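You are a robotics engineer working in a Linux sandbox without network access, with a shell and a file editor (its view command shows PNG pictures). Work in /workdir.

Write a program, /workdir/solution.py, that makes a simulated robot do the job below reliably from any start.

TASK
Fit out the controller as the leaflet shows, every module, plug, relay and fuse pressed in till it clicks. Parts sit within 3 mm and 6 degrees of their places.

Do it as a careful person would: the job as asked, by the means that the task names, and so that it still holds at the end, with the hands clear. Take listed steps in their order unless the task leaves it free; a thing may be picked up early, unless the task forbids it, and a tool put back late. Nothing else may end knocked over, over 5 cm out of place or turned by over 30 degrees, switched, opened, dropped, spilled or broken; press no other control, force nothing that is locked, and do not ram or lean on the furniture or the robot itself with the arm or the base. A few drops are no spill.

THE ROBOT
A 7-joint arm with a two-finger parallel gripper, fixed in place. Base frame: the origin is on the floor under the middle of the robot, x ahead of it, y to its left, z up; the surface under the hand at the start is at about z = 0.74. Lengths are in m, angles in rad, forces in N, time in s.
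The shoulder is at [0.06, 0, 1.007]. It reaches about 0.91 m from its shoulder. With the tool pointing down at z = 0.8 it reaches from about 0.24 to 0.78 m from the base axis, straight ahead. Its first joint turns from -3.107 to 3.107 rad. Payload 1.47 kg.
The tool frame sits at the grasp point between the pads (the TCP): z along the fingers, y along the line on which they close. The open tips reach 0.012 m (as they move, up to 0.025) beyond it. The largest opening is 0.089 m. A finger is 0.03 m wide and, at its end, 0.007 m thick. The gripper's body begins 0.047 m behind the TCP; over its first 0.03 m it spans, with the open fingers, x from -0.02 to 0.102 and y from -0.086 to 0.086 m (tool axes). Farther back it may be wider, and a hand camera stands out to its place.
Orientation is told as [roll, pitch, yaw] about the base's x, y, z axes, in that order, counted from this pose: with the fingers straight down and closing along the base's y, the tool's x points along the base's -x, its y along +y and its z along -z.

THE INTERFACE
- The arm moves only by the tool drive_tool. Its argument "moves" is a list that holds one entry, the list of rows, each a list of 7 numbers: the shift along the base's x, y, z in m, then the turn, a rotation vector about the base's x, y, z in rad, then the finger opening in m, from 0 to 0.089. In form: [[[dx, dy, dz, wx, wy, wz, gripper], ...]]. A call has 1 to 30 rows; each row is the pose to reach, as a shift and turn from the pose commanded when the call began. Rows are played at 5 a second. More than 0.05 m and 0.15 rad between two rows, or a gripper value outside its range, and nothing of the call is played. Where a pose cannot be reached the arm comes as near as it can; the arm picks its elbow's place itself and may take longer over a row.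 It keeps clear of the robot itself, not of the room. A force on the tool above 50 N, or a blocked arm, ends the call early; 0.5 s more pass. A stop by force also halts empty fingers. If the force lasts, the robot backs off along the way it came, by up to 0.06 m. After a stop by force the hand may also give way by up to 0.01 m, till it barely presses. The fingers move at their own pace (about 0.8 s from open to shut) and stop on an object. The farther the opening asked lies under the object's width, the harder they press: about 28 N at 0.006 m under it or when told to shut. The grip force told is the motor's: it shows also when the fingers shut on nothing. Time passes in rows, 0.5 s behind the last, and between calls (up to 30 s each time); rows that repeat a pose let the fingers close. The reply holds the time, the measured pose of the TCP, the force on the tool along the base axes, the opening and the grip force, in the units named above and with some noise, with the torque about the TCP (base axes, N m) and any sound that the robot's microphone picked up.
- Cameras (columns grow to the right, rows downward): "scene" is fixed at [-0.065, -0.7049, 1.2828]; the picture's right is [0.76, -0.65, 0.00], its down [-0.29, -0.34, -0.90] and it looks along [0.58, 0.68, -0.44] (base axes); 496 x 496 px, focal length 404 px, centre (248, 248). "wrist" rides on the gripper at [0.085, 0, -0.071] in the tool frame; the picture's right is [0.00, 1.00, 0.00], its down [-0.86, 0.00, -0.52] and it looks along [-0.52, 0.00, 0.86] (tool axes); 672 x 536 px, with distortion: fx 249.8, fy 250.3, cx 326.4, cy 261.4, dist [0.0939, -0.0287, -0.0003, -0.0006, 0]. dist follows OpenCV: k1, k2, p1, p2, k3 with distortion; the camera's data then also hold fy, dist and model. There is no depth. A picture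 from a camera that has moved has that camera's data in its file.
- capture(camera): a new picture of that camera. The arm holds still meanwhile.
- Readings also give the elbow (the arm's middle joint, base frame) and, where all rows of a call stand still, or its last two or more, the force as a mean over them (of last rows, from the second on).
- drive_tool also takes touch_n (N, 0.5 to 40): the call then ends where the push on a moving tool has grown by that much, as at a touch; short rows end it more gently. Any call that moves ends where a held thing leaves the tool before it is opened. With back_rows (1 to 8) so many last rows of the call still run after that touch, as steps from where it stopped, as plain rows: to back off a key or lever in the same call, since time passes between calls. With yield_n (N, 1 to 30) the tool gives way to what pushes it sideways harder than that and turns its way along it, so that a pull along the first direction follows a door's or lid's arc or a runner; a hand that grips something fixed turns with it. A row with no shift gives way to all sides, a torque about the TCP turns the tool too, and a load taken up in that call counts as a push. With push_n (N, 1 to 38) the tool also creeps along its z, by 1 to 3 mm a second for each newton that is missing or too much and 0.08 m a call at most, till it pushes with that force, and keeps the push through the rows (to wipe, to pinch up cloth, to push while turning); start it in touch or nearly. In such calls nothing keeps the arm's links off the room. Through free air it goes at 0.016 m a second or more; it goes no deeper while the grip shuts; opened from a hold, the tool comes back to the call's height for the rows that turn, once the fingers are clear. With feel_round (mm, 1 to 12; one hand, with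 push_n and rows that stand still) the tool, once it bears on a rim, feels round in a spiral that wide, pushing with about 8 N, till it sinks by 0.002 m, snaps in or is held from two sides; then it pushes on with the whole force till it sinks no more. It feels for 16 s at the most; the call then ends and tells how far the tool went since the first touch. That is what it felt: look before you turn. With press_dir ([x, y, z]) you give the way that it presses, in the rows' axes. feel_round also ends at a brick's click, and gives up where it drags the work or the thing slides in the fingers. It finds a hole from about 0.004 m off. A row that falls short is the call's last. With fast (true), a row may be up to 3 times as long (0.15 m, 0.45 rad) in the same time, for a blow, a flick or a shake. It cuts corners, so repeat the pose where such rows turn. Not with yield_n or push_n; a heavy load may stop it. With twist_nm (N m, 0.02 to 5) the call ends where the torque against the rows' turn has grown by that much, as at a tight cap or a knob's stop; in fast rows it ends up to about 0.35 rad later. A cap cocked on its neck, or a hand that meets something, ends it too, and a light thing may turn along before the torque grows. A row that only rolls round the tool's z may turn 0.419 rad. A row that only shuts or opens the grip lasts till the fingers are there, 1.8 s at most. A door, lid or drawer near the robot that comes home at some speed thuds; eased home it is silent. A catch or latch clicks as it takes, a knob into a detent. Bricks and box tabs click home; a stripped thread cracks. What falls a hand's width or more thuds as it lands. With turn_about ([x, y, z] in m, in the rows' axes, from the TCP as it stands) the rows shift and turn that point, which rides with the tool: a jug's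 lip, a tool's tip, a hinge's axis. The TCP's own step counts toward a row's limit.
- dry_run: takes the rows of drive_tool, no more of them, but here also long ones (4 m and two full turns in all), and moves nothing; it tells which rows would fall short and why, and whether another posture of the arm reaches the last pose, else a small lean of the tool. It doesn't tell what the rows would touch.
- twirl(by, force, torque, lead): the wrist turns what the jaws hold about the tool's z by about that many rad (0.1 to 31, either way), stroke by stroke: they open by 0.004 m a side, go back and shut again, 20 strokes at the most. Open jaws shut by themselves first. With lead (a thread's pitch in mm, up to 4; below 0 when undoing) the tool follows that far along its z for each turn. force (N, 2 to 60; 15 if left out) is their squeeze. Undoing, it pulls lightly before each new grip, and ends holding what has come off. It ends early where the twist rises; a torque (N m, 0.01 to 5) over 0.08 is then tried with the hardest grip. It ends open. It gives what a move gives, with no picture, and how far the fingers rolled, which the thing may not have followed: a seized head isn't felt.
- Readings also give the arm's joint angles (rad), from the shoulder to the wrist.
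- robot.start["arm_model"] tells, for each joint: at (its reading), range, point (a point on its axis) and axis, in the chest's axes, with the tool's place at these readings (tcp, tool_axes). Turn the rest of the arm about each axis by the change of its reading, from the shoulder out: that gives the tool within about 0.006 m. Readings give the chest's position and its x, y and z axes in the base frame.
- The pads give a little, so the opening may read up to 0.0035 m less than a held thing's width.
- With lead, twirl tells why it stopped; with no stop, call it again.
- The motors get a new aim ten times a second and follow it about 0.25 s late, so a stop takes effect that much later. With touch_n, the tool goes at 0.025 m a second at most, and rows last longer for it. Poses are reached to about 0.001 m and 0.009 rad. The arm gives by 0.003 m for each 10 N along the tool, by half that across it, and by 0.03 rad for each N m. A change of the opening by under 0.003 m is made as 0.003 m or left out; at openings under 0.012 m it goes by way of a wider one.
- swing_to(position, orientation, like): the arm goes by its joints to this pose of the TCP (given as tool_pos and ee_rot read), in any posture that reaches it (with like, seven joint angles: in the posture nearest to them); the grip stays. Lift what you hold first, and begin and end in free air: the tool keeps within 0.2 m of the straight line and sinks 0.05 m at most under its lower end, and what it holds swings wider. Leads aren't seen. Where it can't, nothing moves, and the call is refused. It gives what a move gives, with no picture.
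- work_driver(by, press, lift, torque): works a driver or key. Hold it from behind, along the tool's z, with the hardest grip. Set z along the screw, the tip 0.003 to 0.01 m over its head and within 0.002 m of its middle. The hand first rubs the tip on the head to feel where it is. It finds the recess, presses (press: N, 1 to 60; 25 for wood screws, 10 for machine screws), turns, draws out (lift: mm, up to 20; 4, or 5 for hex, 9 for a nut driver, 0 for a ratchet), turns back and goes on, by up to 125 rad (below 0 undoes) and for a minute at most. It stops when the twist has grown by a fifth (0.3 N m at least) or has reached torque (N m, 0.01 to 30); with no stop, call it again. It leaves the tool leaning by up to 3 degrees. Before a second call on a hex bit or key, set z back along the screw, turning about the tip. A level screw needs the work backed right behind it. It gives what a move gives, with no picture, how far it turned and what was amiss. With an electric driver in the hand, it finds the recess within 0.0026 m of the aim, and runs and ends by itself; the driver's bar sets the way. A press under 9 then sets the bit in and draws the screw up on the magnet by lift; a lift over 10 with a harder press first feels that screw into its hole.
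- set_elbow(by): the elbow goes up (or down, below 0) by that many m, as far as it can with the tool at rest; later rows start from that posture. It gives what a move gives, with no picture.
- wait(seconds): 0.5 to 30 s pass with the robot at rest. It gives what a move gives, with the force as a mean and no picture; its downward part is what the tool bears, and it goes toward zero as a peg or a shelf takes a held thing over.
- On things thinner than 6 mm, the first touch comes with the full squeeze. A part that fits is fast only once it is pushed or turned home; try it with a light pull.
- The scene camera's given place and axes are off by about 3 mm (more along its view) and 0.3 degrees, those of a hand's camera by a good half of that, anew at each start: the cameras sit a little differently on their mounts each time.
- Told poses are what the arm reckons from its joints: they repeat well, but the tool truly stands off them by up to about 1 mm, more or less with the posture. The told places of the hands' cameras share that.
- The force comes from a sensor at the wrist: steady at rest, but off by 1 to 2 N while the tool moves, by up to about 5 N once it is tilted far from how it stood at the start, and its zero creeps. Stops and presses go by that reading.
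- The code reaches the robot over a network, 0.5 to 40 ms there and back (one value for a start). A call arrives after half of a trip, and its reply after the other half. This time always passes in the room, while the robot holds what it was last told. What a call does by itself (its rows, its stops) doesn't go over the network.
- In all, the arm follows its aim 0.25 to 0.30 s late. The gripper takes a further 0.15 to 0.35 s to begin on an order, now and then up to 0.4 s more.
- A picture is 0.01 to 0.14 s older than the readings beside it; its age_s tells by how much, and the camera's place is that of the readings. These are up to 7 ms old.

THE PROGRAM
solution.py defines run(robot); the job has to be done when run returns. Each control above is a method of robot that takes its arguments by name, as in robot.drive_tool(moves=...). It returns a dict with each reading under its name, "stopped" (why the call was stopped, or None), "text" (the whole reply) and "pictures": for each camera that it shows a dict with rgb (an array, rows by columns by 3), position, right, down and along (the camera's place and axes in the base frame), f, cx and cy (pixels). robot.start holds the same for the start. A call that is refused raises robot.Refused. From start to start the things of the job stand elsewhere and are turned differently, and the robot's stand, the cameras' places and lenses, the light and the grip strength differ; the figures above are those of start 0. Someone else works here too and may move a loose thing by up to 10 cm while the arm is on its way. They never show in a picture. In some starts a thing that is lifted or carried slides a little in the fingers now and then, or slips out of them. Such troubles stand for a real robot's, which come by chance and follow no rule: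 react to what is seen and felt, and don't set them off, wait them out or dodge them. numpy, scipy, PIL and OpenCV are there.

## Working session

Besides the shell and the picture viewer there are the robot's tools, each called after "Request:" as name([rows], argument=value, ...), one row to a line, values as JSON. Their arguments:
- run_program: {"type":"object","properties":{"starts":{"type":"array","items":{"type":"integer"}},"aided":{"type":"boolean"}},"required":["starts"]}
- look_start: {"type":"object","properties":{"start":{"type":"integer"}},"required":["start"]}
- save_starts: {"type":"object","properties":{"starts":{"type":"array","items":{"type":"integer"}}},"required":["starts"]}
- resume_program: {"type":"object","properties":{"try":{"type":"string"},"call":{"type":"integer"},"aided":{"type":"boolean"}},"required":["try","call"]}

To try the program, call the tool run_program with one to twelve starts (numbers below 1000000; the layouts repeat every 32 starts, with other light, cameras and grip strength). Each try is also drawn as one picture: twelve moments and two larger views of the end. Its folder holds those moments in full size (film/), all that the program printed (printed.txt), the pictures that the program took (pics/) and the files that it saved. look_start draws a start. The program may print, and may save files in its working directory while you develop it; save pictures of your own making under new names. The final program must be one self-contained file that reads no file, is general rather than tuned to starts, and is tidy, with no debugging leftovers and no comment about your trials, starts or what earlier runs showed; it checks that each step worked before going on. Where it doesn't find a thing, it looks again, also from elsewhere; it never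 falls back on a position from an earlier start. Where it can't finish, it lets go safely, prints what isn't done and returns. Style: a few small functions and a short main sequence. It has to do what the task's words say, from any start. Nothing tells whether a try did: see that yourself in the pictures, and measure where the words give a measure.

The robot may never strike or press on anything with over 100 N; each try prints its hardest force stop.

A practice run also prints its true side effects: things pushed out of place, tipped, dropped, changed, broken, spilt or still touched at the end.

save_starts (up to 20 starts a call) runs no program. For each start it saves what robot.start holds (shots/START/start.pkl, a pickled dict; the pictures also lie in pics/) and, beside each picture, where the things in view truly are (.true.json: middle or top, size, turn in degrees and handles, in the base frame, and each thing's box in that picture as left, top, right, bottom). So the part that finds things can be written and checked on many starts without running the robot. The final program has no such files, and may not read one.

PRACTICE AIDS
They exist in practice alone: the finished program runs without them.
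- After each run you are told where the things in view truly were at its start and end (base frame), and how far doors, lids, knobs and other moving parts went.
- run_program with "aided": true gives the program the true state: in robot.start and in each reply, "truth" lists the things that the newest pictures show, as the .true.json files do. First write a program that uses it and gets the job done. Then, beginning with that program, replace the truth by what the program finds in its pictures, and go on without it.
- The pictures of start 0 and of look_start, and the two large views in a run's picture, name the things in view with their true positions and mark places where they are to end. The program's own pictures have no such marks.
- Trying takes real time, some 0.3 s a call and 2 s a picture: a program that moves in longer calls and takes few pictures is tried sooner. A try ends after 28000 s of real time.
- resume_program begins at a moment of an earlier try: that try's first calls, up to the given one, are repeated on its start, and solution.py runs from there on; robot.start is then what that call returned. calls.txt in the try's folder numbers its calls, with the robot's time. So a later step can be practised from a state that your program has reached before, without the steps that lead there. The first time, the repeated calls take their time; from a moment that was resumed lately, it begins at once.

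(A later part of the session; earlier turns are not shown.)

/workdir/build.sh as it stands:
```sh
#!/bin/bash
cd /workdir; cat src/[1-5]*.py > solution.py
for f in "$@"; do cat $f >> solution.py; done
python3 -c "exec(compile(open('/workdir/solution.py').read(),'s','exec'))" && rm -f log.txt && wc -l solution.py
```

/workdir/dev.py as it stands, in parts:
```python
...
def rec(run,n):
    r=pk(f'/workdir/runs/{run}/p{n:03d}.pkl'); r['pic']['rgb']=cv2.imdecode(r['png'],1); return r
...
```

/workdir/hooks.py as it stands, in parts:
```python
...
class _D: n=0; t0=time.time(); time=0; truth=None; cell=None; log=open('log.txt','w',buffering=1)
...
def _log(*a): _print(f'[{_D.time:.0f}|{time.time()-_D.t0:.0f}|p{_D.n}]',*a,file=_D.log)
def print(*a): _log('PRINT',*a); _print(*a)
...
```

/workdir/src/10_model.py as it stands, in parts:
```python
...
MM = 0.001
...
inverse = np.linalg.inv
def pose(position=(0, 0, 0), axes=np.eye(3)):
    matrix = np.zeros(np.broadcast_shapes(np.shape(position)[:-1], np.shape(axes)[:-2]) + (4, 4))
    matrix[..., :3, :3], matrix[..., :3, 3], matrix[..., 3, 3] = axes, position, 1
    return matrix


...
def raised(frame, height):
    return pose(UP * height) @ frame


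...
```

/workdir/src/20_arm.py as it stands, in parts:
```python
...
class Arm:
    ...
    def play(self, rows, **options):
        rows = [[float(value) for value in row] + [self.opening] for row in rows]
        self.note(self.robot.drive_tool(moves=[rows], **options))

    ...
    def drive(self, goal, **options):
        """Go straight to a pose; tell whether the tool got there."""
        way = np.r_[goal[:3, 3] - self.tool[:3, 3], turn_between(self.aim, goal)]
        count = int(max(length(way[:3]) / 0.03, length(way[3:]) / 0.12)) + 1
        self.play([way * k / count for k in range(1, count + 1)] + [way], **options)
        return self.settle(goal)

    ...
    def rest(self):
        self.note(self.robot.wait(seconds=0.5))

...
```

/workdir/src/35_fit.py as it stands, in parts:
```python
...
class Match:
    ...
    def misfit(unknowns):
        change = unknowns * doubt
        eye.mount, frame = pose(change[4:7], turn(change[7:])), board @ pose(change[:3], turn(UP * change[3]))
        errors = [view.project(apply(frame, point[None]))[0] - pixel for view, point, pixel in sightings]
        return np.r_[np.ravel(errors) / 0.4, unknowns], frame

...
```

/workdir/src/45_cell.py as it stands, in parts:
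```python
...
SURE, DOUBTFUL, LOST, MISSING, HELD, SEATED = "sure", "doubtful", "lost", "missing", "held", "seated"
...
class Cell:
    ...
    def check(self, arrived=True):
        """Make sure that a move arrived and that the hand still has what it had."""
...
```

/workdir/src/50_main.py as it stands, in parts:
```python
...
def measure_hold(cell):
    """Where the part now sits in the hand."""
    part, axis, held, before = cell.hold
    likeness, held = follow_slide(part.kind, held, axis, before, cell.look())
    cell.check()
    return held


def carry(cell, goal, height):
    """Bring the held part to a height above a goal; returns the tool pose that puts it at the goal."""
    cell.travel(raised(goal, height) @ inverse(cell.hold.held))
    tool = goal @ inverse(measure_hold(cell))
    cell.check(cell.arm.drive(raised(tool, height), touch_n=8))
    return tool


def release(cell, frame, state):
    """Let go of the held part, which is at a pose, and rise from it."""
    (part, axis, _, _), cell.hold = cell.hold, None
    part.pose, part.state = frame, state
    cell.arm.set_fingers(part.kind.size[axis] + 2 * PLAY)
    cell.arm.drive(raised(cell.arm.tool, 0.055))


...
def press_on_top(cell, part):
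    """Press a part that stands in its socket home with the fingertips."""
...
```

```bash
cd /workdir && cat exp4.py; cat runs/013_start1/log.txt | cut -c1-170 | head -330; ls runs; nproc
```

```text
def _probe(cell,seat,offsets):
    arm,kind=cell.arm,cell.hold.part.kind
    tool=carry(cell,seat,kind.depth+0.004)
    for dx,dy in offsets:
        T=pose((dx*MM,dy*MM,0))@tool
        arm.drive(raised(T,kind.depth+0.003)); arm.drive(raised(T,kind.depth+0.003)); idle=arm.force
        arm.drive(raised(T,0.001),touch_n=2); a=(arm.tool-tool)[:3,3]*1000
        arm.play([np.r_[0,0,-0.003,0,0,0]]*4)
        _log('PROBE',kind.name,dx,dy,'touch',a,'then',(arm.tool-tool)[:3,3]*1000,arm.force-idle)
        arm.aim=arm.tool; arm.drive(raised(arm.tool,0.012))
def run(robot):
    cell=Cell(robot); cell.find_fixtures()
    OFF=[(0,0),(1.5,0),(-1.5,0),(2.5,0),(-2.5,0),(3.5,0),(-3.5,0),(0,1.5),(0,-1.5),(0,2.5),(0,-2.5),(0,4)]
    for kind,k,probe,rev in [(MODULES[2],0,1,0),(MODULES[1],0,0,0),(PLUGS[2],0,1,1),(KEY,0,0,1),(RELAY,1,1,1),(FUSES[1],0,1,1)]:
        seat=cell.board@kind.seats[k]
        try:
            if rev:
                part=cell.locate(kind)[0]
                for p in cell.parts:
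                    if p.kind is kind and p is not part: p.state=SEATED
                rseat=seat@pose(axes=turn(UP*np.pi))
                _log('REVERSED',kind.name)
                for sp in free_spots(cell.obstacles()):
                    goal=pose((sp[0],sp[1],part.pose[2,3]),turn(UP*(np.pi*0.62*(1 if heading(part.pose[:3,0])>0 else -1))))
                    move=best_grip(kind,part.pose,goal,cell.obstacles(part),cell.arm.kinematics)
                    if move: break
                pick(cell,part,move); set_down(cell,goal); part.state=SURE; part.pose=part.pose@pose(axes=turn(UP*np.pi))
            part,move=choose(cell,kind,seat); pick(cell,part,move)
            if probe: _probe(cell,seat,OFF)
            insert(cell,seat)
        except Trouble as t:
            print(kind.name,t); let_go(cell)
[8|6|p2] board 0.99 [647.3 -19.4 740. ] yaw0 up[0.0, 0.0, 1.0]
[8|6|p2] leaflet 0.8 [781.  18. 740.] yaw-3 up[0.0, 0.0, 1.0]
[30|20|p8] calibrated [644.2 -20.1 740.1] yaw0 up[0.0, 0.0, 1.0] [1.7 1.8 2.4]
[30|20|p8]  SURVEY
[56|40|p18]  find power module 0.57 [785.1 331.8 768. ] yaw24 up[0.0, 0.0, 1.0]  ERR[ 0.4 -0.6  0.5] dyaw-0 tilt0
[56|40|p18]  find processor module 0.78 [ 725.8 -251.3  768. ] yaw-26 up[0.0, 0.0, 1.0]  ERR[0.2 0.  0.5] dyaw-1 tilt0
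[56|41|p18]  find input module 0.7 [657.5 351.  768. ] yaw10 up[0.0, 0.0, 1.0]  ERR[ 0.  -0.7  0.5] dyaw0 tilt0
[56|41|p18]  find output module 0.76 [ 786.5 -349.5  768. ] yaw16 up[0.0, 0.0, 1.0]  ERR[-0.  -0.1  0.5] dyaw1 tilt0
[56|41|p18]  find analogue module 0.78 [ 676.9 -378.6  768. ] yaw-17 up[0.0, 0.0, 1.0]  ERR[ 0.3 -0.   0.5] dyaw-0 tilt0
[56|42|p18]  find bus module 0.78 [659.1 213.9 768. ] yaw14 up[0.0, 0.0, 1.0]  ERR[ 0.5 -0.8  0.5] dyaw0 tilt0
[56|42|p18]  find supply plug 0.77 [ 516.2 -227.2  753. ] yaw12 up[0.0, 0.0, 1.0]  ERR[ 0.2 -0.2  0. ] dyaw-1 tilt0
[56|43|p18]  find memory key 0.56 [473.5 426.5 753. ] yaw162 up[0.0, 0.0, 1.0]  ERR[ 0.5 -0.5  0. ] dyaw-179 tilt0
[56|43|p18]  find blue plug 0.73 [565.7 308.9 753. ] yaw6 up[0.0, 0.0, 1.0]  ERR[ 0.7 -0.1  0. ] dyaw0 tilt0
[56|43|p18]  find red plug 0.83 [ 463.1 -270.   753. ] yaw-12 up[0.0, 0.0, 1.0]  ERR[ 0.1 -0.   0. ] dyaw0 tilt0
[56|44|p18]  find yellow plug 0.86 [ 589.7 -334.5  753. ] yaw-25 up[0.0, 0.0, 1.0]  ERR[0.7 0.5 0. ] dyaw-1 tilt0
[56|44|p18]  find green plug 0.68 [574.9 231.5 753. ] yaw31 up[0.0, 0.0, 1.0]  ERR[ 0.9 -0.5  0. ] dyaw0 tilt0
[56|44|p18]  find relay 0.72 [413.5 319.3 758. ] yaw8 up[0.0, 0.0, 1.0]  ERR[ 0.5 -0.7  0. ] dyaw2 tilt0
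[56|45|p18]  find relay 0.56 [480.7 111.5 758. ] yaw2 up[0.0, 0.0, 1.0]  ERR[  75.7 -146.5    0. ] dyaw-2 tilt0
[56|45|p18]  find relay 0.65 [ 393.9 -168.2  758. ] yaw157 up[0.0, 0.0, 1.0]  ERR[-0.1 -0.2  0. ] dyaw-179 tilt0
[56|45|p18]  find relay 0.7 [405.4 257.5 758. ] yaw-176 up[0.0, 0.0, 1.0]  ERR[ 0.4 -0.5  0. ] dyaw-180 tilt0
[56|46|p18]  find relay 0.62 [ 365.8 -239.4  758. ] yaw37 up[0.0, 0.0, 1.0]  ERR[-0.2 -0.4  0. ] dyaw1 tilt0
[56|46|p18]  find 1 A fuse 0.57 [ 659.9 -453.2  754. ] yaw-168 up[0.0, 0.0, 1.0] 
[56|48|p18]  find 2 A fuse 0.47 [461.  325.2 754. ] yaw-155 up[0.0, 0.0, 1.0] 
[56|48|p18]  find 4 A fuse 0.65 [ 415.1 -383.2  754. ] yaw-158 up[0.0, 0.0, 1.0] 
[56|49|p18] MOVE input module seat from [657.5 351.  768. ] yaw10 up[0.0, 0.0, 1.0] axis 1 lean 0 twist 0.4 tip [-0.  0. -8.]
[77|58|p21]   gripped 0.0279 28.3
[82|63|p22]   slide 0.81 [ 0.1 -0.1  0.1] [-0.  -0.1  0. ]  ERR[ 0.8 -0.6  0.3] dyaw0 tilt0
[87|66|p22]    drive fell short [-0.1  0.3  7.2] [-0.1  0.1  0.1] [ 0.2  0.4 -1.3]
[89|67|p22] PROBE input module 0 0 touch [-0.1  0.3  8.2] then [0.3 0.2 7.6] [-0.7  0.   3.7]
[93|70|p22]    drive fell short [-0.2  0.5  7.1] [-0.1  0.1  0.1] [-0.7  0.2 -0.1]
[94|70|p22] PROBE input module 1.5 0 touch [1.3 0.5 8.1] then [1.3 0.5 8. ] [-2.5  0.2  4.4]
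[98|73|p22]    drive fell short [0.6 0.1 6.7] [-0.1  0.   0.1] [ 1.3  0.1 -1.6]
[100|74|p22] PROBE input module -1.5 0 touch [-0.9  0.1  7.7] then [-0.7  0.1  7.4] [-1.2  0.   3.6]
[104|77|p22]    drive fell short [ 0.7 -0.1  8.7] [-0.1  0.   0.1] [0.  0.4 0.5]
[105|78|p22] PROBE input module 2.5 0 touch [ 3.2 -0.1  9.7] then [ 3.7 -0.1  9.6] [-1.  0.  4.]
[106|78|p22]    drive fell short [-1.7  0.1 -2.7] [-0.1  0.4 -0. ] [ 0.1  0.1 -1.1]
[109|81|p22]    drive fell short [ 0.6 -0.3  8.1] [ 0.3 -0.2  0.1] [ 0.2  0.3 -0.8]
[111|82|p22] PROBE input module -2.5 0 touch [-1.9 -0.3  9.1] then [-1.1  0.   7.8] [0.  0.1 3.8]
[115|84|p22]    drive fell short [0.7 0.1 8.5] [ 0.1 -0.3  0.1] [-0.2  0.3  0.1]
[116|86|p22] PROBE input module 3.5 0 touch [4.2 0.1 9.5] then [4.4 0.  9.2] [1.5 0.2 3.6]
[117|86|p22]    drive fell short [-0.8 -0.5 -2.9] [-0.   0.9 -0. ] [ 0.  0. -1.]
[120|89|p22]    drive fell short [0.6 0.1 9.1] [ 0.1 -0.1  0.1] [0.8 0.5 0. ]
[122|90|p22] PROBE input module -3.5 0 touch [-2.9  0.1 10.1] then [-1.7  0.2  8.6] [3.2 0.5 2.5]
[123|91|p22]    drive fell short [-2.6 -0.3 -2.3] [-0.   0.3  0. ] [ 0.   0.2 -1.2]
[126|93|p22]    drive fell short [ 0.  -1.3  6.7] [ 0.1 -0.   0.1] [ 0.1  0.  -1.7]
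[127|94|p22] PROBE input module 0 1.5 touch [0.  0.2 7.7] then [0.4 0.2 7.4] [-1.1  0.   4.1]
[131|97|p22]    drive fell short [-0.2  1.5  7. ] [ 0.3 -0.1  0.1] [ 1.   2.5 -1.6]
[133|98|p22] PROBE input module 0 -1.5 touch [-0.2  0.   8. ] then [ 0.1 -0.1  7.7] [-1.2  2.8  3.1]
[137|102|p22]    drive fell short [ 1.  -0.5  7.7] [-0.3  0.1  0.1] [-0.1  0.   0.5]
[138|103|p22] PROBE input module 0 2.5 touch [1.  2.  8.7] then [1.4 1.9 8.6] [-1.4 -1.   5.6]
[139|103|p22]    drive fell short [-1.6  0.1 -2.8] [-0.   0.3  0. ] [ 0.1  0.3 -1.1]
[142|106|p22]    drive fell short [-0.7  0.5  8.6] [ 0.1 -0.  -0. ] [ 0.   0.9 -0.7]
[144|107|p22] PROBE input module 0 -2.5 touch [-0.7 -2.   9.6] then [ 0.  -0.2  7.9] [0.  2.6 2.7]
[148|112|p22]    drive fell short [ 0.2 -0.7  9. ] [-0.2  0.1 -0. ] [-0.2  0.3  0.3]
[149|113|p22] PROBE input module 0 4 touch [ 0.2  3.3 10. ] then [ 1.3  3.1 10.1] [0.6 0.  5.2]
[150|114|p22]    drive fell short [-1.   0.4 -3.6] [-0.2  0.3  0. ] [ 0.2  0.3 -0.9]
[153|118|p23]   slide 0.8 [ 0.  -0.1  0. ] [-0.  -0.1  0. ]  ERR[ 0.9 -1.  -0.3] dyaw-0 tilt0
[156|121|p23]       [ 0.2  0.2 14.1] [ 0.2  0.2 -1. ] [0.1 0.1 0. ]
[157|122|p23]       [0.2 0.2 7. ] [ 0.5  0.4 -1.4] [0.1 0.1 0. ]
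[158|123|p23]       [0.2 0.2 7. ] [-0.8  0.5  2.3] [0.1 0.1 0. ]
[160|124|p23]       [0.1 0.2 6.6] [ 0.1 -0.1  4.3] [ 0.1 -0.1  0. ]
[161|125|p23]       [0.3 0.  6.1] [-1.6  0.   7.6] [ 0.1 -0.1  0. ]
[162|126|p23]       [0.2 0.1 5.4] [-1.3  0.4  8.4] [ 0.1 -0.2  0. ]
[163|128|p23]       [0.1 0.1 5. ] [-1.   0.  10.4] [ 0.1 -0.3 -0. ]
[164|129|p23]       [0.  0.1 4.6] [-1.1  0.8 12.4] [ 0.1 -0.5  0. ]
[166|130|p23]       [-0.1  0.1  4.4] [-2.5  0.7 14.6] [ 0.2 -0.5  0. ]
[167|131|p23]       [-0.2  0.   3.7] [-2.9  0.3 17.4] [ 0.1 -0.6  0. ]
[168|131|p23]    reply ['heard: snap']
[168|131|p23]       [-0.3  0.3  0.3] [ 1.4  0.2 13.8] [ 0.1 -0.7 -0. ]
[169|132|p23]       [0.1 0.2 0.3] [ 2.3  0.4 -2. ] [ 0.1 -0.  -0. ]
[169|132|p23]   push -> True
[172|135|p24]   misfit 1.0 0.4  ERR[-0.3 -0.1 -0.4] dyaw0 tilt0
[172|136|p24] MOVE processor module seat from [ 725.8 -251.3  768. ] yaw-26 up[0.0, 0.0, 1.0] axis 1 lean 5 twist 0.1 tip [ 0.5  0.  -6. ]
[178|140|p25]   refine processor module [0.57, 0.89] moved [ 0.3 -0.4 -0.1]  ERR[ 0.5 -0.4  0.4] dyaw-0 tilt0 
[178|140|p25]   refine output module [0.41, 0.76] moved [ 0.6 -0.5 -0.4]  ERR[ 0.6 -0.7  0.1] dyaw0 tilt0 
[184|144|p27]   gripped 0.04 28.1
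[189|149|p28]   slide 0.76 [-0.  0. -0.] [-0. -0. -0.]  ERR[ 2.4 -0.2 -0.2] dyaw-0 tilt0
[195|153|p28]       [-0.7  0.2 13.8] [ 0.4  0.4 -1.5] [ 0.1  0.1 -0.3]
[197|154|p28]       [0.6 0.2 5.4] [ 3.1  0.5 -4.1] [ 0.1 -0.1 -0.3]
[198|155|p28]       [0.8 0.2 5.4] [ 0.3  0.4 -0.2] [ 0.1 -0.  -0.3]
[199|156|p28]       [0.8 0.2 5.4] [-1.4  0.3  3.4] [ 0.1  0.1 -0.3]
[200|157|p28]       [0.7 0.2 5.4] [-1.9 -0.4  5.9] [ 0.1 -0.1 -0.3]
[201|159|p28]       [0.6 0.2 5.3] [-2.4  0.1  8.5] [ 0.2 -0.2 -0.2]
[203|160|p28]       [0.4 0.1 5.1] [-0.3  0.4  8.6] [ 0.2 -0.5 -0.2]
[204|161|p28]       [0.7 0.2 4.7] [-1.6  0.3 11.4] [ 0.2 -0.5 -0.2]
[205|162|p28]       [0.6 0.3 4.2] [-2.  -0.4 13.8] [ 0.2 -0.8 -0.2]
[206|164|p28]       [0.4 0.3 3.8] [-1.7  0.3 15.4] [ 0.2 -0.8 -0.2]
[207|165|p28]    reply ['heard: snap']
[207|165|p28]       [0.2 0.3 0.5] [ 1.6  0.8 12.6] [ 0.2 -0.9 -0.2]
[209|167|p28]       [0.7 0.4 0.5] [ 4.5  0.2 -3.8] [ 0.2 -0.2 -0.3]
[209|167|p28]   push -> True
[211|170|p29]   misfit 0.5 0.7  ERR[ 0.7 -0.1 -0.4] dyaw0 tilt0
[211|170|p29] REVERSED blue plug
[217|174|p30]   refine blue plug [0.77, 0.89] moved [ 0.2 -0.1  0.1]  ERR[ 0.9 -0.2  0.1] dyaw1 tilt0 
[217|174|p30]   refine green plug [0.52, 0.77] moved [ 0.  -0.1 -0.1]  ERR[ 0.9 -0.7 -0.1] dyaw0 tilt0 
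[220|178|p31]   refine blue plug [0.75, 0.8] moved [-0.  -0.3  0.1]  ERR[ 0.9 -0.5  0.2] dyaw0 tilt0 
[223|180|p32]   gripped 0.0161 27.6
[224|181|p32]    reply ['stopped in row 3: the held thing left the tool; the commanded pose is now the measured one']
[224|181|p32]    drive fell short [0.  0.2 0.2] [0. 0. 0.] [0.3 0.3 0. ]
[224|181|p32] PRINT blue plug it slipped out of the fingers
[225|182|p32]  EXAMINE blue plug lost
[238|192|p35]  find blue plug 0.78 [517.6 291.2 753. ] yaw6 up[0.0, 0.0, 1.0]  ERR[ 0.6 -0.8  0. ] dyaw0 tilt0
[238|192|p35]   refine bus module [0.65, 0.8] moved [-0.1 -0.  -0.1]  ERR[ 0.4 -0.8  0.4] dyaw0 tilt0 
[238|192|p35]   refine memory key [0.67, 0.42] moved [ 0.1  0.  -0.5]  ERR[ 0.6 -0.5 -0.5] dyaw-1 tilt0 
[238|192|p35]   refine blue plug [0.74, 0.84] moved [-0.  -0.  -0.4]  ERR[ 0.6 -0.8 -0.4] dyaw0 tilt0 
[238|192|p35]   refine green plug [0.66, 0.81] moved [-0.1  0.1 -0.1]  ERR[ 0.7 -0.6 -0.2] dyaw0 tilt0 
[238|192|p35]   refine relay [0.55, 0.85] moved [-0.1 -0.  -0.3]  ERR[ 0.3 -0.7 -0.3] dyaw0 tilt0 
[238|193|p35]   refine relay [0.5, 0.81] moved [-0.  -0.  -0.1]  ERR[  75.6 -146.5   -0.1] dyaw-2 tilt0 
[238|193|p35]   refine relay [0.45, 0.76] moved [-0.2 -0.1 -0.3]  ERR[ 0.2 -0.7 -0.3] dyaw1 tilt0 
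[238|193|p35]   refine 2 A fuse [0.52, 0.55] moved [ 0.1 -0.2 -0.4]  
[238|193|p35] REVERSED memory key
[247|201|p36]   refine memory key [0.77, 0.56] moved [-0.1  0.1 -0.1]  ERR[ 0.5 -0.3 -0.6] dyaw-0 tilt0 
[247|201|p36]   refine relay [0.51, 0.75] moved [-0.2 -0.3  0.4]  ERR[ 0.1 -1.   0. ] dyaw3 tilt0 
[247|201|p36]   refine 2 A fuse [0.24, 0.5] moved [-0.4 -0.3 -0.1]  
[251|203|p37]   refine memory key [0.41, 0.51] moved [-1.1  0.9 -0.6]  ERR[-0.6  0.5 -1.2] dyaw-0 tilt0 
[253|206|p38]   gripped 0.0139 27.7
[258|211|p39]   slide 0.82 [-1.  -0.  -0.3] [ 0.  -1.8 -0. ]  ERR[ 0.6  0.4 -1.4] dyaw-0 tilt0
[262|214|p39]    drive fell short [-0.3 -0.6  3.2] [ 0.1 -0.   0.2] [0.2 0.4 0.7]
[264|215|p39] MOVE memory key seat from [380.  -20.  752.5] yaw68 up[0.0, 0.0, 1.0] axis 1 lean 0 twist -1.2 tip [ 4.  0. -2.]
[270|218|p40]   refine memory key [0.68, 0.51] moved [-0.1 -2.5 -0.1]  ERR[ 0.9 -0.5 -0.6] dyaw180 tilt0 
[273|222|p41]   refine memory key [0.47, 0.54] moved [-1.  -0.7 -0.5]  ERR[-0.  -1.2 -1. ] dyaw178 tilt0 
[276|224|p42]   gripped 0.0139 27.9
[280|229|p43]   slide 0.76 [ 1.4 -0.   1.4] [-0.  -4.3  0. ]  ERR[ 2.1 -0.4  0.2] dyaw-180 tilt0
[283|232|p43]       [-0.1 -0.2 10.7] [0.1 0.3 0.1] [-0.1  0.1  0.1]
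[284|233|p43]       [0.3 0.2 8.5] [-0.3  0.4  0.8] [-0.1  0.1  0.1]
[285|235|p43]       [-1.1  0.   7.3] [-0.5  0.6  2.4] [-0.   0.1  0.1]
[287|236|p43]       [-0.5  0.   6.6] [-1.3  0.5  5.4] [-0.   0.   0.1]
[288|237|p43]       [-0.4  0.   5.9] [-2.1  0.6  7.1] [-0.   0.   0.1]
[289|239|p43]       [-0.9  0.   5.5] [-2.1  0.5  9.3] [ 0.  -0.2  0.1]
[290|240|p43]       [-1.3  0.1  4.3] [-1.3  0.  10.2] [-0.1 -0.3  0.1]
[291|241|p43]       [-1.3  0.4  3.9] [-1.2  0.3 11.4] [ 0.  -0.4  0.1]
[293|242|p43]       [-1.4  0.5  3.5] [-1.3  0.7 13.7] [ 0.  -0.6  0.1]
[294|243|p43]    reply ['heard: snap']
[294|243|p43]       [-1.1  0.3  0.4] [ 2.8  0.3 10.5] [ 0.  -0.5  0.1]
[295|244|p43]       [-0.7  0.2  0.4] [2.2 1.9 2. ] [ 0.  -0.1  0.1]
[295|244|p43]   push -> True
[297|246|p44]   misfit 2.8 0.4  ERR[ 1.2 -0.1 -0.9] dyaw-180 tilt4
[297|246|p44]   PRESS memory key
[303|250|p44]       [-0.1 -0.2 10.1] [0.  0.2 0.2] [0.1 0.1 0.1]
[304|251|p44]       [ 0.8 -0.1  0.5] [-0.1  0.2  0.4] [0.1 0.1 0.1]
[305|253|p44]       [ 1.4 -0.2  0.2] [-0.3  0.   3.1] [ 0.1 -0.1  0.1]
[307|254|p44]       [ 1.3 -0.2 -0. ] [-0.1  0.1  5.4] [ 0.1 -0.1  0.1]
[308|256|p44]       [ 1.5 -0.2 -0.3] [-1.7  0.1  7.6] [ 0.1 -0.1  0.1]
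[309|257|p44]       [ 1.6 -0.1 -0.1] [-2.8  0.1 10.5] [ 0.1 -0.1  0.1]
[310|258|p44]       [ 1.6 -0.1 -0.3] [-0.8  0.2 12.1] [ 0.1 -0.4  0.1]
[311|260|p44]       [ 1.7 -0.1 -0.4] [-2.1  0.  15.5] [ 0.2 -0.4  0.1]
[313|262|p44]       [ 1.6 -0.1 -0.6] [-1.2  0.3 17.6] [ 0.2 -0.6  0.1]
[314|263|p44]       [ 1.6 -0.1 -0.6] [-2.3  0.  20.7] [ 0.2 -0.7  0.1]
[315|265|p44]       [ 1.2 -0.2 -0.8] [-1.8 -0.5 21.8] [ 0.1 -0.8  0.1]
[316|266|p44]       [ 1.1 -0.3 -0.8] [-2.1  0.1 24.5] [ 0.2 -0.9  0.1]
[317|268|p44]       [ 1.  -0.3 -0.8] [-2.1 -0.5 27. ] [ 0.2 -1.   0.1]
[319|269|p44]       [ 0.9 -0.3 -0.9] [-2.6  0.2 29.6] [ 0.2 -1.1  0.1]
[320|271|p44]       [ 0.8 -0.4 -0.9] [-1.   0.3 31.3] [ 0.3 -1.3  0.1]
[321|272|p44]       [ 0.8 -0.4 -0.9] [-2.5  0.2 34.4] [ 0.3 -1.3  0.1]
[322|274|p44]       [ 0.8 -0.3 -0.9] [ 0.5  0.5 33. ] [ 0.3 -1.6  0.1]
[323|275|p44]       [ 0.8 -0.3 -1. ] [ 0.6  0.5 33.1] [ 0.3 -1.6  0.1]
[325|276|p44]       [ 1.  -0.4 -0.4] [-0.4  0.1  0.7] [0.1 0.1 0.1]
[325|276|p44]   push -> False
[326|278|p45]   misfit 0.9 0.9  ERR[ 0.2 -0.1  0.1] dyaw-180 tilt0
[326|278|p45] REVERSED relay
[331|283|p46]   refine blue plug [0.52, 0.78] moved [ 0.2 -0.7 -0.3]  ERR[ 0.7 -1.5 -0.7] dyaw-0 tilt0 
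[331|283|p46]   refine relay [0.57, 0.85] moved [ 0.5 -0.2 -0. ]  ERR[ 0.7 -1.2  0. ] dyaw1 tilt0 
[331|283|p46]   refine 2 A fuse [0.39, 0.58] moved [ 0.1 -0.2 -0.1]  
[335|286|p47]   refine relay [0.09, 0.76] moved [0.8 0.6 1. ]  ERR[ 1.4 -0.6  1. ] dyaw0 tilt0 
[338|288|p48]   gripped 0.022 27.8
[342|294|p49]   slide 0.72 [ 0.2 -0.   0.3] [ 0.  -0.3 -0. ]  ERR[0.3 1.9 1.3] dyaw-1 tilt0
[347|299|p49]    drive fell short [0.2 0.7 5.5] [ 0.2  0.2 -0.2] [-0.1  0.2  0.5]
[349|300|p49] MOVE relay seat from [380. 460. 758.] yaw-68 up[0.0, 0.0, 1.0] axis 1 lean 5 twist 2.1 tip [-0.3  0.  -4. ]
[354|304|p50]   refine relay [0.55, 0.85] moved [ 1.2 -1.3  0.3]  ERR[ 0.2 -0.3  0.3] dyaw-180 tilt0 
[358|307|p51]   refine relay [0.49, 0.68] moved [-0.9  0.6  0.1]  ERR[-0.7  0.3  0.5] dyaw-180 tilt0 
[360|310|p52]   gripped 0.022 28.2
[365|317|p53]   slide 0.73 [0.8 0.  0.4] [ 0.   0.7 -0. ]  ERR[ 1.  -0.6  0.6] dyaw-179 tilt0
[370|322|p53]    drive fell short [-0.   0.4  7.8] [-0.   0.   0.2] [ 0.   0.4 -0.2]
[372|324|p53] PROBE relay 0 0 touch [-0.   0.4  8.8] then [0.2 0.3 7.8] [-3.3  0.5  4.7]
[376|328|p53]    drive fell short [-1.4  0.5  6.3] [-0.1  0.3 -0.3] [-3.  -0.4  1.4]
[377|329|p53] PROBE relay 1.5 0 touch [0.1 0.5 7.3] then [0.4 0.5 7.1] [-5.7 -0.9  7.9]
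[378|331|p53]    drive fell short [ 1.4  0.  -3. ] [ 0.1 -0.3 -0. ] [ 0.3  0.3 -0.3]
[381|334|p53]    drive fell short [1.4 0.3 7. ] [ 0.  -0.   0.2] [-0.1  0.4  0.8]
[383|335|p53] PROBE relay -1.5 0 touch [-0.1  0.3  8. ] then [0.1 0.3 6.9] [-2.  -0.2  4.6]
[387|339|p53]    drive fell short [-0.4 -0.   7. ] [ 0.  -0.   0.2] [-0.3  0.1  0.4]
[388|341|p53] PROBE relay 2.5 0 touch [ 2.1 -0.   8. ] then [2.  0.1 8. ] [-3.7 -0.7  6.5]
[389|342|p53]    drive fell short [ 0.   0.2 -3.2] [0. 0. 0.] [-0.1  0.4 -0.4]
[392|345|p53]    drive fell short [ 0.5 -0.5  6.8] [ 0.  -0.   0.2] [1.7 0.2 0.2]
[394|347|p53] PROBE relay -2.5 0 touch [-2.  -0.5  7.8] then [-0.2  0.2  7.3] [2.4 0.4 3.7]
[395|348|p53]    drive fell short [-1.8  0.  -2.7] [-0.   0.3  0. ] [ 0.1  0.2 -0.2]
[398|351|p53]    drive fell short [0.5 0.1 7.7] [ 0.  -0.   0.2] [-0.1  0.1 -0.1]
[399|352|p53] PROBE relay 3.5 0 touch [4.  0.1 8.7] then [4.4 0.2 8.6] [-2.  -0.6  6.3]
[403|357|p53]    drive fell short [ 0.2 -0.   7.6] [-0.   0.1  0.2] [0.  0.1 0.2]
[405|358|p53] PROBE relay -3.5 0 touch [-3.3 -0.   8.6] then [-3.   0.1  8.5] [-1.9 -0.7  6.4]
[406|359|p53]    drive fell short [ 0.   0.  -3.1] [ 0.  -0.2  0. ] [ 0.1  0.3 -0.4]
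[409|362|p53]    drive fell short [-0.2 -1.1  7.5] [ 0.  -0.   0.2] [0.  0.  0.6]
[410|364|p53] PROBE relay 0 1.5 touch [-0.2  0.4  8.5] then [-0.   0.3  7. ] [-1.7 -0.7  4.2]
[414|368|p53]    drive fell short [0.2 1.9 6.7] [-0.   0.2  0.3] [-2.4  1.3  1.2]
[416|369|p53] PROBE relay 0 -1.5 touch [0.2 0.4 7.7] then [0.4 0.4 7.5] [-4.7  0.9  6.2]
[416|371|p53]    drive fell short [ 0.8 -0.9 -3.6] [ 0.  -0.2 -0.1] [-0.1  0.1  0. ]
[420|374|p53]    drive fell short [ 0.1 -2.   6.7] [-0.1  0.2  0.2] [-2.1 -1.4  2.3]
[421|376|p53] PROBE relay 0 2.5 touch [0.1 0.5 7.7] then [0.3 0.5 7.2] [-4.  -1.9  6.2]
[422|377|p53]    drive fell short [ 0.5  0.7 -2.9] [ 0.1 -0.1 -0. ] [-0.2  0.2 -0.2]
[425|380|p53]    drive fell short [-0.2  2.8  6.2] [0.1 0.2 0.2] [-2.   1.7  2.1]
[427|381|p53] PROBE relay 0 -2.5 touch [-0.2  0.3  7.2] then [-0.   0.3  6.8] [-4.3  1.   6.8]
[428|382|p53]    drive fell short [ 0.4 -0.8 -3. ] [ 0.  -0.2 -0.1] [ 0.   0.  -0.2]
[431|385|p53]    drive fell short [0.3 0.1 7.6] [ 0.  -0.   0.2] [-0.2  0.1  0.6]
[432|386|p53] PROBE relay 0 4 touch [0.3 4.1 8.6] then [0.7 4.2 8.7] [-2.2 -0.7  6. ]
[433|387|p53]    drive fell short [-0.5 -1.  -3.1] [-0.1  0.1 -0.1] [ 0.   0.  -0.3]
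[436|391|p54]   slide 0.71 [ 0.9 -0.   0.6] [ 0.   0.5 -0. ]  ERR[ 1.7 -0.8  0.2] dyaw-180 tilt0
[439|393|p54]       [-0.   0.1 11.6] [ 0.1 -0.1  0. ] [-0.   0.2  0.3]
[440|395|p54]       [0.1 0.3 8.2] [-0.2  0.   0.9] [-0.   0.1  0.2]
[441|396|p54]       [0.2 0.1 7.6] [0.3 1.2 3. ] [0.1 0.1 0.3]
[442|397|p54]       [-0.   0.4  6.9] [-1.1 -0.7  5.8] [-0.   0.1  0.2]
[444|398|p54]       [-0.1  0.3  6.5] [-1.6  0.1  8.9] [ 0.  -0.1  0.2]
[445|399|p54]       [-0.1  0.2  5.9] [-2.6  0.  10.9] [ 0.  -0.1  0.2]
[446|400|p54]       [-0.   0.3  5.2] [-1.1 -0.1 12. ] [ 0.1 -0.2  0.2]
[447|401|p54]       [-0.   0.1  4.5] [-2.1 -0.6 14.6] [ 0.1 -0.2  0.2]
[448|403|p54]       [-0.2  0.1  4.1] [-1.4 -0.3 16.3] [ 0.1 -0.6  0.2]
[450|404|p54]    reply ['heard: snap']
[450|404|p54]       [-0.1  0.1  0.5] [ 0.   0.  13.7] [ 0.1 -0.6  0.2]
[451|405|p54]       [0.1 0.1 0.6] [1.9 1.9 0.3] [ 0.1 -0.2  0.3]
[451|405|p54]   push -> True
[453|407|p55]   misfit 0.4 2.6  ERR[ 0.2 -0.1  0.1] dyaw-180 tilt0
[453|407|p55]  EXAMINE 2 A fuse doubtful
[459|410|p55]    swing True [-0.28, 0.0, 0.28, -0.0, -0.01, 0.01, 0.01] (np.float64(0.0006338915741120418), np.float64(0.004208947941413486))
[468|417|p58]  find 2 A fuse 0.53 [461.1 325.1 754. ] yaw22 up[0.0, 0.0, 1.0] 
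[468|417|p58]   refine 2 A fuse [0.51, 0.55] moved [0.  0.  0.1]  
[468|417|p58] REVERSED 2 A fuse
[474|422|p59]   refine blue plug [0.58, 0.87] moved [ 0.2 -0.1 -0. ]  ERR[ 0.9 -1.6 -0.8] dyaw-0 tilt0 
[474|422|p59]   refine 2 A fuse [0.31, 0.64] moved [0.5 0.1 0.1]  
[478|424|p60]   refine 2 A fuse [0.37, 0.65] moved [-1.2 -0.3 -0.3]  
[480|427|p61]   gripped 0.0139 28.0
[485|432|p62]   slide 0.77 [-1.1  0.  -0.8] [ 0.  -0.3  0. ] 
[488|436|p62]    drive fell short [-0.6  0.9  2.9] [-0.3 -0.1 -0.1] [0.1 0.  0.7]
[490|438|p62] MOVE 2 A fuse seat from [380.  460.  754.1] yaw-68 up[0.0, 0.0, 1.0] axis 1 lean 5 twist 2.1 tip [0. 0. 0.]
[496|442|p63]   refine 2 A fuse [0.69, 0.68] moved [0.2 0.9 0.1]  
[499|445|p64]   refine 2 A fuse [0.66, 0.68] moved [-1.2  1.2 -0.5]  
[502|447|p65]   gripped 0.0139 28.1
[507|455|p66]   slide 0.86 [-0.1 -0.  -0.1] [-0.  -0.1 -0. ] 
[515|461|p66]    drive fell short [-1.1  0.4  6.6] [ 0.1  0.2 -0.1] [-1.   0.3  1.1]
[516|463|p66] PROBE 2 A fuse 0 0 touch [-1.1  0.4  7.6] then [-0.8  0.2  7.2] [-4.4  1.5  6.1]
[517|464|p66]    drive fell short [ 0.9 -0.7 -2.8] [-0.1 -0.1 -0.1] [0.1 0.1 0. ]
[520|467|p66]    drive fell short [-0.2  0.3  6.1] [ 0.1  0.1 -0.1] [-0.1  0.2  0.6]
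[522|468|p66] PROBE 2 A fuse 1.5 0 touch [1.3 0.3 7.1] then [1.3 0.3 7.1] [-3.4  0.7  6.2]
[526|472|p66]    drive fell short [0.3 0.1 6.5] [ 0.1  0.1 -0.1] [0.3 0.3 0.1]
[527|474|p66] PROBE 2 A fuse -1.5 0 touch [-1.2  0.1  7.5] then [-1.2  0.2  5.9] [-1.5  0.5  3. ]
[531|478|p66]    drive fell short [ 0.8 -0.3  6.4] [ 0.1  0.1 -0.1] [-0.1  0.2  0.9]
[532|479|p66] PROBE 2 A fuse 2.5 0 touch [ 3.3 -0.3  7.4] then [ 4.2 -0.5  7.4] [-2.   0.5  6. ]
[534|480|p66]    drive fell short [-0.2 -0.1 -3.2] [0.  0.1 0. ] [0.4 0.3 0. ]
[537|484|p66]    drive fell short [1.1 0.5 6.4] [-0.2 -0.2 -0.1] [0.8 0.3 0.4]
[538|486|p66] PROBE 2 A fuse -2.5 0 touch [-1.4  0.5  7.4] then [-1.5  0.3  5.6] [-0.5  0.7  2.8]
[542|488|p66]    drive fell short [ 0.4 -0.7  6.5] [-0.  -0.1 -0.1] [0.5 0.2 0.4]
[544|489|p66] PROBE 2 A fuse 3.5 0 touch [ 3.9 -0.7  7.5] then [ 4.4 -0.9  7.5] [-2.3  0.5  5.9]
[545|490|p66]    drive fell short [ 0.   0.  -3.4] [ 0.   0.1 -0. ] [0.2 0.5 0.1]
[548|493|p66]    drive fell short [2.  0.3 5.5] [-0.  -0.4 -0. ] [0.9 0.3 0.9]
[549|494|p66] PROBE 2 A fuse -3.5 0 touch [-1.5  0.3  6.5] then [-1.5  0.2  5.4] [-1.4  0.5  4.4]
[554|497|p66]    drive fell short [-1.3 -1.2  5.1] [-0.  -0.1 -0.2] [-2.7  0.   2.4]
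[555|497|p66] PROBE 2 A fuse 0 1.5 touch [-1.3  0.3  6.1] then [-1.1  0.2  5.9] [-5.6  0.9  6.8]
[556|498|p66]    drive fell short [ 1.5  0.8 -3. ] [-0.  -0.2 -0. ] [0.3 0.1 0.2]
[559|500|p66]    drive fell short [ 0.7 -0.3  5.8] [-0.1  0.3  0. ] [0.2 0.4 0.3]
[560|501|p66] PROBE 2 A fuse 0 -1.5 touch [ 0.7 -1.8  6.8] then [ 1.  -1.8  6.6] [-2.9  1.4  5.9]
[561|501|p66]    drive fell short [-0.2  0.  -3.1] [-0.1  0.1  0.1] [0.3 0.3 0.2]
[565|503|p66]    drive fell short [-1.  -1.9  4.6] [-0.  -0.2 -0.1] [-1.2 -0.8  1.6]
[566|504|p66] PROBE 2 A fuse 0 2.5 touch [-1.   0.6  5.6] then [-0.8  0.6  5.3] [-3.7 -0.9  5.8]
[570|507|p66]    drive fell short [0.7 0.4 5.6] [ 0.4  0.  -0. ] [0.  0.6 0.7]
[572|508|p66] PROBE 2 A fuse 0 -2.5 touch [ 0.7 -2.1  6.6] then [ 1.1 -1.9  6.4] [-2.3  1.2  5.7]
[576|511|p66]    drive fell short [ 0.8 -0.2  6.1] [ 0.3  0.  -0. ] [0.3 0.2 0.5]
[577|511|p66] PROBE 2 A fuse 0 4 touch [0.8 3.8 7.1] then [1.2 3.6 7. ] [-2.1  0.5  5.9]
[578|512|p66]    drive fell short [-0.1 -0.1 -3. ] [-0.1  0.1  0.1] [0.3 0.3 0. ]
[581|515|p67]   slide 0.83 [-2.1 -0.  -1. ] [-0.  -0.8 -0. ] 
[584|516|p67]       [-0.4  0.1 12.3] [0.2 0.2 0.3] [-0.   0.3  0. ]
[585|517|p67]       [ 0.3 -0.2  6.1] [0.  0.2 1. ] [-0.   0.3  0. ]
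[586|517|p67]       [ 0.6 -0.3  6. ] [-1.   0.5  4.1] [-0.   0.3  0. ]
[587|518|p67]       [ 0.6 -0.3  6. ] [-1.7  0.3  7.5] [ 0.   0.1 -0.1]
[589|519|p67]       [ 0.6 -0.3  6. ] [-2.7  1.5 11. ] [-0. -0. -0.]
[590|519|p67]       [ 0.4 -0.2  5.9] [-1.6  0.3 13.3] [-0.1 -0.3  0. ]
[591|520|p67]       [ 0.3 -0.3  5.9] [-2.6  1.6 17. ] [-0.  -0.6 -0. ]
[592|521|p67]       [ 0.2 -0.3  5.8] [-3.2  1.4 20. ] [-0.1 -0.6 -0. ]
[593|522|p67]       [ 0.  -0.2  5.8] [-2.  -0.1 21.9] [-0.2 -1.  -0.1]
[594|522|p67]       [ 0.  -0.3  5.7] [-2.9  1.3 25.4] [-0.1 -1.2  0. ]
[596|523|p67]       [-0.2 -0.3  5.3] [-2.1  0.6 26.4] [-0.2 -1.3  0. ]
[597|524|p67]       [-0.5 -0.3  5. ] [-0.4 -0.2 25.2] [-0.3 -1.5 -0.1]
[598|525|p67]       [-1.1 -0.2  4.3] [-1.6  1.1 28.3] [-0.3 -1.6 -0. ]
[599|526|p67]       [-1.3 -0.2  3.9] [-1.6  0.9 27.6] [-0.3 -1.6  0. ]
[600|527|p67]       [-1.4  0.5  3.6] [-0.5  0.3  0.3] [-0.   0.3  0. ]
[600|527|p67]   push -> False
[600|528|p68]   slide 0.82 [-0.6 -0.   1. ] [0.  3.3 0. ] 
[603|530|p69]   misfit 2.2 0.8 
[603|530|p69]   PRESS 2 A fuse
[609|532|p69]       [-0.2  0.  10.9] [0.3 0.2 0.3] [-0.   0.2  0. ]
[610|533|p69]       [-0.  -0.3  6.8] [0.5 0.4 0.4] [ 0.   0.2 -0.1]
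[611|534|p69]       [1.1 0.  6.5] [0.8 0.1 3.3] [-0.1 -0.1  0. ]
[612|535|p69]       [ 1.3 -0.1  6.3] [1.1 0.9 4.4] [ 0.  -0.3  0. ]
[613|535|p69]       [2.8 0.4 5.1] [1.3 0.4 5.8] [-0.1 -0.4 -0. ]
[614|536|p69]       [3.7 0.1 4.3] [2.2 0.3 6.9] [-0.1 -0.6  0. ]
[616|537|p69]       [4.9 0.2 3.7] [1.6 0.5 8.9] [-0.1 -0.5  0. ]
[617|537|p69]       [5.  0.2 3.2] [-0.1  0.6 12. ] [-0.2 -0.4 -0.1]
[618|538|p69]    reply ['heard: snap']
[618|538|p69]       [ 5.1  0.3 -0.3] [1.7 0.6 9.7] [-0.1 -0.4  0. ]
[619|539|p69]       [ 4.2  0.9 -0.2] [ 0.6 -0.3  0.6] [-0.1  0.1 -0. ]
[619|539|p69]   push -> True
[620|540|p70]   misfit 0.6 1.0 
002_start1
003_start4
004_start4
005_start4
006_start4
007_start4
008_start0
008_start1
008_start12
008_start2
008_start3
008_start5
008_start6
008_start8
009_start1
010_start1
011_start0
011_start2
011_start3
011_start6
011_start7
011_start9
012_start1
013_start1
2
```

```bash
cd /workdir && grep -n "feel_round\|push_n" exp*.py old/* lib*.py 2>/dev/null | head; cat > t1.py <<'E'
from dev import *
for n in (25,26,27,28,29):
    r=rec('013_start1',n)
    t=[t for t in r['truth'] if 'processor' in t['name']][0]
    print(n,t['centre'],t['yaw'],t['tilt'],r['tool'][:3,3]*1000,r['gap'], (inverse(r['tool'])@np.r_[t['centre'],1])[:3]*1000, r['pic'].get('age_s'))
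print(t)
E
python3 t1.py
```

```text
exp2.py:53:                arm.play([np.zeros(6)]*8,push_n=n_,press_dir=[0,0,-1],yield_n=1.5); e=[x for x in extra(arm.reply) if 'mean' not in x]
exp2.py:57:            arm.play([np.zeros(6)]*8,push_n=28,press_dir=[0,0,-1],feel_round=2); e=[x for x in extra(arm.reply) if 'mean' not in x]
exp3.py:71:                arm.play([np.zeros(6)]*8,push_n=n_,press_dir=[0,0,-1],yield_n=1.5); e=[x for x in extra(arm.reply) if 'mean' not in x]
exp3.py:75:            arm.play([np.zeros(6)]*8,push_n=28,press_dir=[0,0,-1],feel_round=2); e=[x for x in extra(arm.reply) if 'mean' not in x]
25 [0.727, -0.252, 0.771] -115.0 0 [ 724.8 -250.7  856.3] 0.0493 [-4.79  0.05 85.2 ] 0.118
26 [0.727, -0.252, 0.771] -115.0 0 [ 724.4 -250.6  784.8] 0.0493 [ 1.75  0.14 14.  ] 0.111
27 [0.727, -0.252, 0.771] -115.0 0 [ 724.9 -251.7  786.3] 0.04 [ 0.71 -0.65 15.42] 0.127
28 [0.645, 0.047, 0.887] -90.0 0 [643.7  47.3 901.4] 0.04 [ 0.05  0.32 14.46] 0.127
29 [0.645, 0.048, 0.788] -90.0 0 [642.7  48.3 860.4] 0.0493 [-4.29  0.45 72.31] 0.102
{'name': 'black processor module', 'centre': [0.645, 0.048, 0.788], 'size': [0.04, 0.083, 0.063], 'yaw': -90.0, 'tilt': 0, 'foot_top_z': [0.756, 0.82]}
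```

```bash
cd /workdir && sed -n 55,85p exp3.py; ls runs/011_start0 | head; grep -h -i "feel" runs/011_*/printed.txt runs/010*/printed.txt runs/009*/printed.txt runs/011_*/log.txt 2>/dev/null | cut -c1-330 | head -30
```

```text
        over=shifted(S,UP*(up[2,3]-S[2,3]+(0.01 if kind.family=='plug' else 0)))
        ok=arm.swing(over)
        if chk('CARRY'): continue
        arm.drive(shifted(S,UP*(kind.depth+0.004)))
        log=[]
        arm.drive(shifted(S,-UP*0.002),touch_n=3)
        def st(): return f"[{' '.join(f'{v:.1f}' for v in (arm.tool[:3,3]-S[:3,3])*1000)}|{' '.join(f'{v:.1f}' for v in arm.force)}|{' '.join(f'{v:.2f}' for v in arm.reply['torque'])}|{np.degrees(turn_between(S,arm.tool)[1]):.1f}]"
        
        if MODE==0:
            for i in range(25):
                dz=0.002 if arm.force[2]<26 else 0
                arm.play([np.r_[np.clip(arm.force[:2]*0.0004,-0.002,0.002),-dz,0,0,0]]*3); e=[x for x in extra(arm.reply) if 'mean' not in x]
                if e: break
            if not e or abs(arm.tool[2,3]-S[2,3])>0.0015: print('   INS',kind.name,st(),e)
        elif MODE==1:
            for n_ in (12,20,28):
                arm.play([np.zeros(6)]*8,push_n=n_,press_dir=[0,0,-1],yield_n=1.5); e=[x for x in extra(arm.reply) if 'mean' not in x]
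                print('   ',st(),e)
                if any('snap' in x for x in e): break
        elif MODE==2:
            arm.play([np.zeros(6)]*8,push_n=28,press_dir=[0,0,-1],feel_round=2); e=[x for x in extra(arm.reply) if 'mean' not in x]
            print('   ',st(),e)
        arm.aim=arm.tool
        arm.drive(shifted(arm.tool,UP*max(0,arm.force[2])*0.0003)); arm.set_fingers(kind.size[1]+0.008); arm.drive(over)
c000.pkl
c001.pkl
calls.txt
film
film.png
pics
printed.txt
solution.py
```

```bash
cd /workdir && grep -n MODE exp3.py | head -3; for d in runs/011_*; do echo == $d; cut -c1-260 $d/printed.txt | grep -v "^ *$" | head -24; done | head -150
```

```text
16:    global MODE
24:        MODE=MODE0
63:        if MODE==0:
== runs/011_start0
MOVED green bus module [0.794, 0.173, 0.771] -78.0 [0.801, 0.261, 0.771] -95.0 0
LIFT bus module d [  0.65   0.14 -65.  ] dyaw 0 tilt 0 gap 0.0204 0.0204 [] t 164.7
LIFT memory key d [  44.14   63.22 -105.6 ] dyaw 4 tilt 0 gap 0.0064 0.0064 [] t 200.4
MOVED purple memory key [0.706, 0.266, 0.753] -99.0 [0.75, 0.329, 0.753] -95.0 0
   INS green plug [2.4 -0.8 -43.9|-0.9 0.3 11.4|0.44 0.06 0.05|-0.3] []
== runs/011_start2
LIFT power module d [  47.75  -36.12 -106.6 ] dyaw 1 tilt 0 gap 0.0399 0.0399 [] t 14.6
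MOVED grey power module [0.688, 0.385, 0.771] -113.0 [0.736, 0.349, 0.771] -112.0 0
   INS supply plug [-0.4 -2.9 -51.4|0.1 -0.1 0.3|-0.01 0.02 0.01|0.1] []
== runs/011_start3
LIFT power module d [  43.56  -12.24 -107.31] dyaw 23 tilt 0 gap 0.0479 0.0403 ['stopped in row 4: the held thing left the tool; the commanded pose is now the measured one'] t 14.9
MOVED grey power module [0.793, 0.364, 0.771] -70.0 [0.836, 0.352, 0.771] -47.0 0
MOVED red output module [0.789, -0.426, 0.771] -126.0 [0.801, -0.569, 0.754] 104.0 90
MOVED yellow analogue module [0.751, -0.336, 0.771] -55.0 [0.721, -0.423, 0.771] -149.0 0
CARRY input module d [  10.34  205.29 -127.8 ] dyaw -92 tilt 89 gap 0.0281 0.0195 ['stopped: the held thing left the tool; the commanded pose is now the measured one'] t 54.5
skip output module
MOVED blue input module [0.671, 0.362, 0.771] -61.0 [0.705, 0.351, 0.754] -66.0 90
MOVED green bus module [0.695, 0.229, 0.771] -112.0 [0.693, 0.218, 0.771] -126.0 0
   INS supply plug [1.7 -0.2 -52.7|0.2 0.0 -0.1|0.00 0.03 -0.02|0.1] []
LIFT blue plug d [ 0.61  0.08 -3.1 ] dyaw -0 tilt 0 gap 0.0158 0.0158 [] t 204.9
CARRY blue plug d [ 0.91 -0.11 -3.3 ] dyaw 0 tilt 0 gap 0.0158 0.0158 [] t 207.4
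   INS blue plug [2.3 -0.1 -46.9|-1.1 -0.6 8.0|0.43 0.02 0.06|-0.3] []
   INS red plug [1.8 -1.1 -52.0|0.2 -0.1 0.1|0.03 0.02 -0.01|-0.1] []
== runs/011_start6
   INS memory key [-2.0 -0.6 -1.5|-0.7 -0.3 28.1|-0.02 0.06 -0.02|-1.8] []
CARRY blue plug d [1.91 1.   0.3 ] dyaw 0 tilt 0 gap 0.016 0.016 [] t 274.9
   INS blue plug [-1.0 -0.3 -2.8|-1.3 0.2 28.0|0.08 0.00 0.00|-1.7] []
CARRY green plug d [ 1.32  1.85 -2.8 ] dyaw -0 tilt 1 gap 0.016 0.016 [] t 377.1
   INS green plug [-2.3 -1.4 2.3|0.5 -0.2 9.2|0.10 -0.16 0.00|-1.0] ['heard: snap']
== runs/011_start7
LIFT power module d [   4.17    3.94 -103.19] dyaw 6 tilt 0 gap 0.0479 0.0377 ['stopped in row 4: the held thing left the tool; the commanded pose is now the measured one'] t 14.6
MOVED grey power module [0.767, 0.406, 0.771] -73.0 [0.771, 0.41, 0.771] -67.0 0
skip output module
   INS supply plug [-5.2 4.3 -50.6|-0.5 0.4 0.2|-0.05 -0.06 -0.01|0.1] []
LIFT blue plug d [   4.89  -25.76 -108.7 ] dyaw 166 tilt 90 gap 0.016 0.0065 ['stopped in row 4: the held thing left the tool; the commanded pose is now the measured one'] t 218.3
MOVED blue terminal plug [0.546, 0.306, 0.753] -89.0 [0.55, 0.28, 0.748] 77.0 90
   INS red plug [-7.5 2.3 -51.1|1.6 0.3 1.0|-0.04 -0.15 0.00|0.0] []
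LIFT relay d [  -0.24   -1.22 -105.4 ] dyaw -0 tilt 0 gap 0.0221 0.0133 ['stopped in row 4: the held thing left the tool; the commanded pose is now the measured one'] t 419.6
== runs/011_start9
   INS blue plug [-0.8 0.7 0.3|-2.0 -0.1 29.4|0.01 -0.10 0.01|-2.1] []
   INS relay [-0.8 0.1 6.3|-0.1 0.2 1.6|0.09 0.05 0.00|0.1] ['stops so far: 1, the hardest at 50 N', 'stopped in row 3: the force on the tool passed its limit at 50 N (the readings are from after the stop); the commanded pose is now the measured one']
```

```bash
cd /workdir && cat > exp5.py <<'E'
_OFF=itertools.cycle([(3.5,0),(-3.5,0),(0,3.5),(0,-3.5),(3,3),(-3,3),(0,0)])
def insert(cell, seat):
    arm, part = cell.arm, cell.hold.part
    dx,dy=next(_OFF)
    tool=carry(cell, seat, part.kind.depth + 4 * MM)
    T=pose((dx*MM,dy*MM,0))@tool
    arm.drive(raised(T,part.kind.depth+0.004)); arm.rest(); t0=np.array(_D.reply['torque']); f0=arm.force
    arm.drive(raised(T,-0.002),touch_n=3)
    arm.play([np.r_[0,0,-0.002,0,0,0]]*3); arm.rest()
    F=arm.force-f0; M=np.array(_D.reply['torque'])-t0
    lever=arm.tool[:3,3]-(arm.tool@cell.hold.held@np.r_[0,0,-part.kind.size[2]/2,1])[:3]
    M=M+np.cross(lever,F)
    _log('FEEL',part.kind.name,dx,dy,'touch',(arm.tool-tool)[:3,3]*1000,F,'cop',np.array([-M[1],M[0]])/F[2]*1000)
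    s=arm.snaps
    arm.play([np.zeros(6)]*2,push_n=24,press_dir=[0,0,-1],feel_round=5)
    _log('FEEL  ->',arm.snaps-s,(arm.tool-tool)[:3,3]*1000,arm.force-f0,_D.reply['text'].split('\n')[-3:])
    arm.aim=arm.tool
    arm.drive(raised(arm.tool,max(0,arm.force[2])*0.0003))
    snapped=arm.snaps>s
    cell.check(); measure_hold(cell)
    release(cell, seat, SEATED)
    for _ in range(2):
        distance, angle = misfit(cell, part)
        if snapped and distance < 0.0025 and angle < 0.09:
            return
        snapped = press_on_top(cell, part) or snapped
E
./build.sh hooks.py exp5.py
```

```text
1387 solution.py
```

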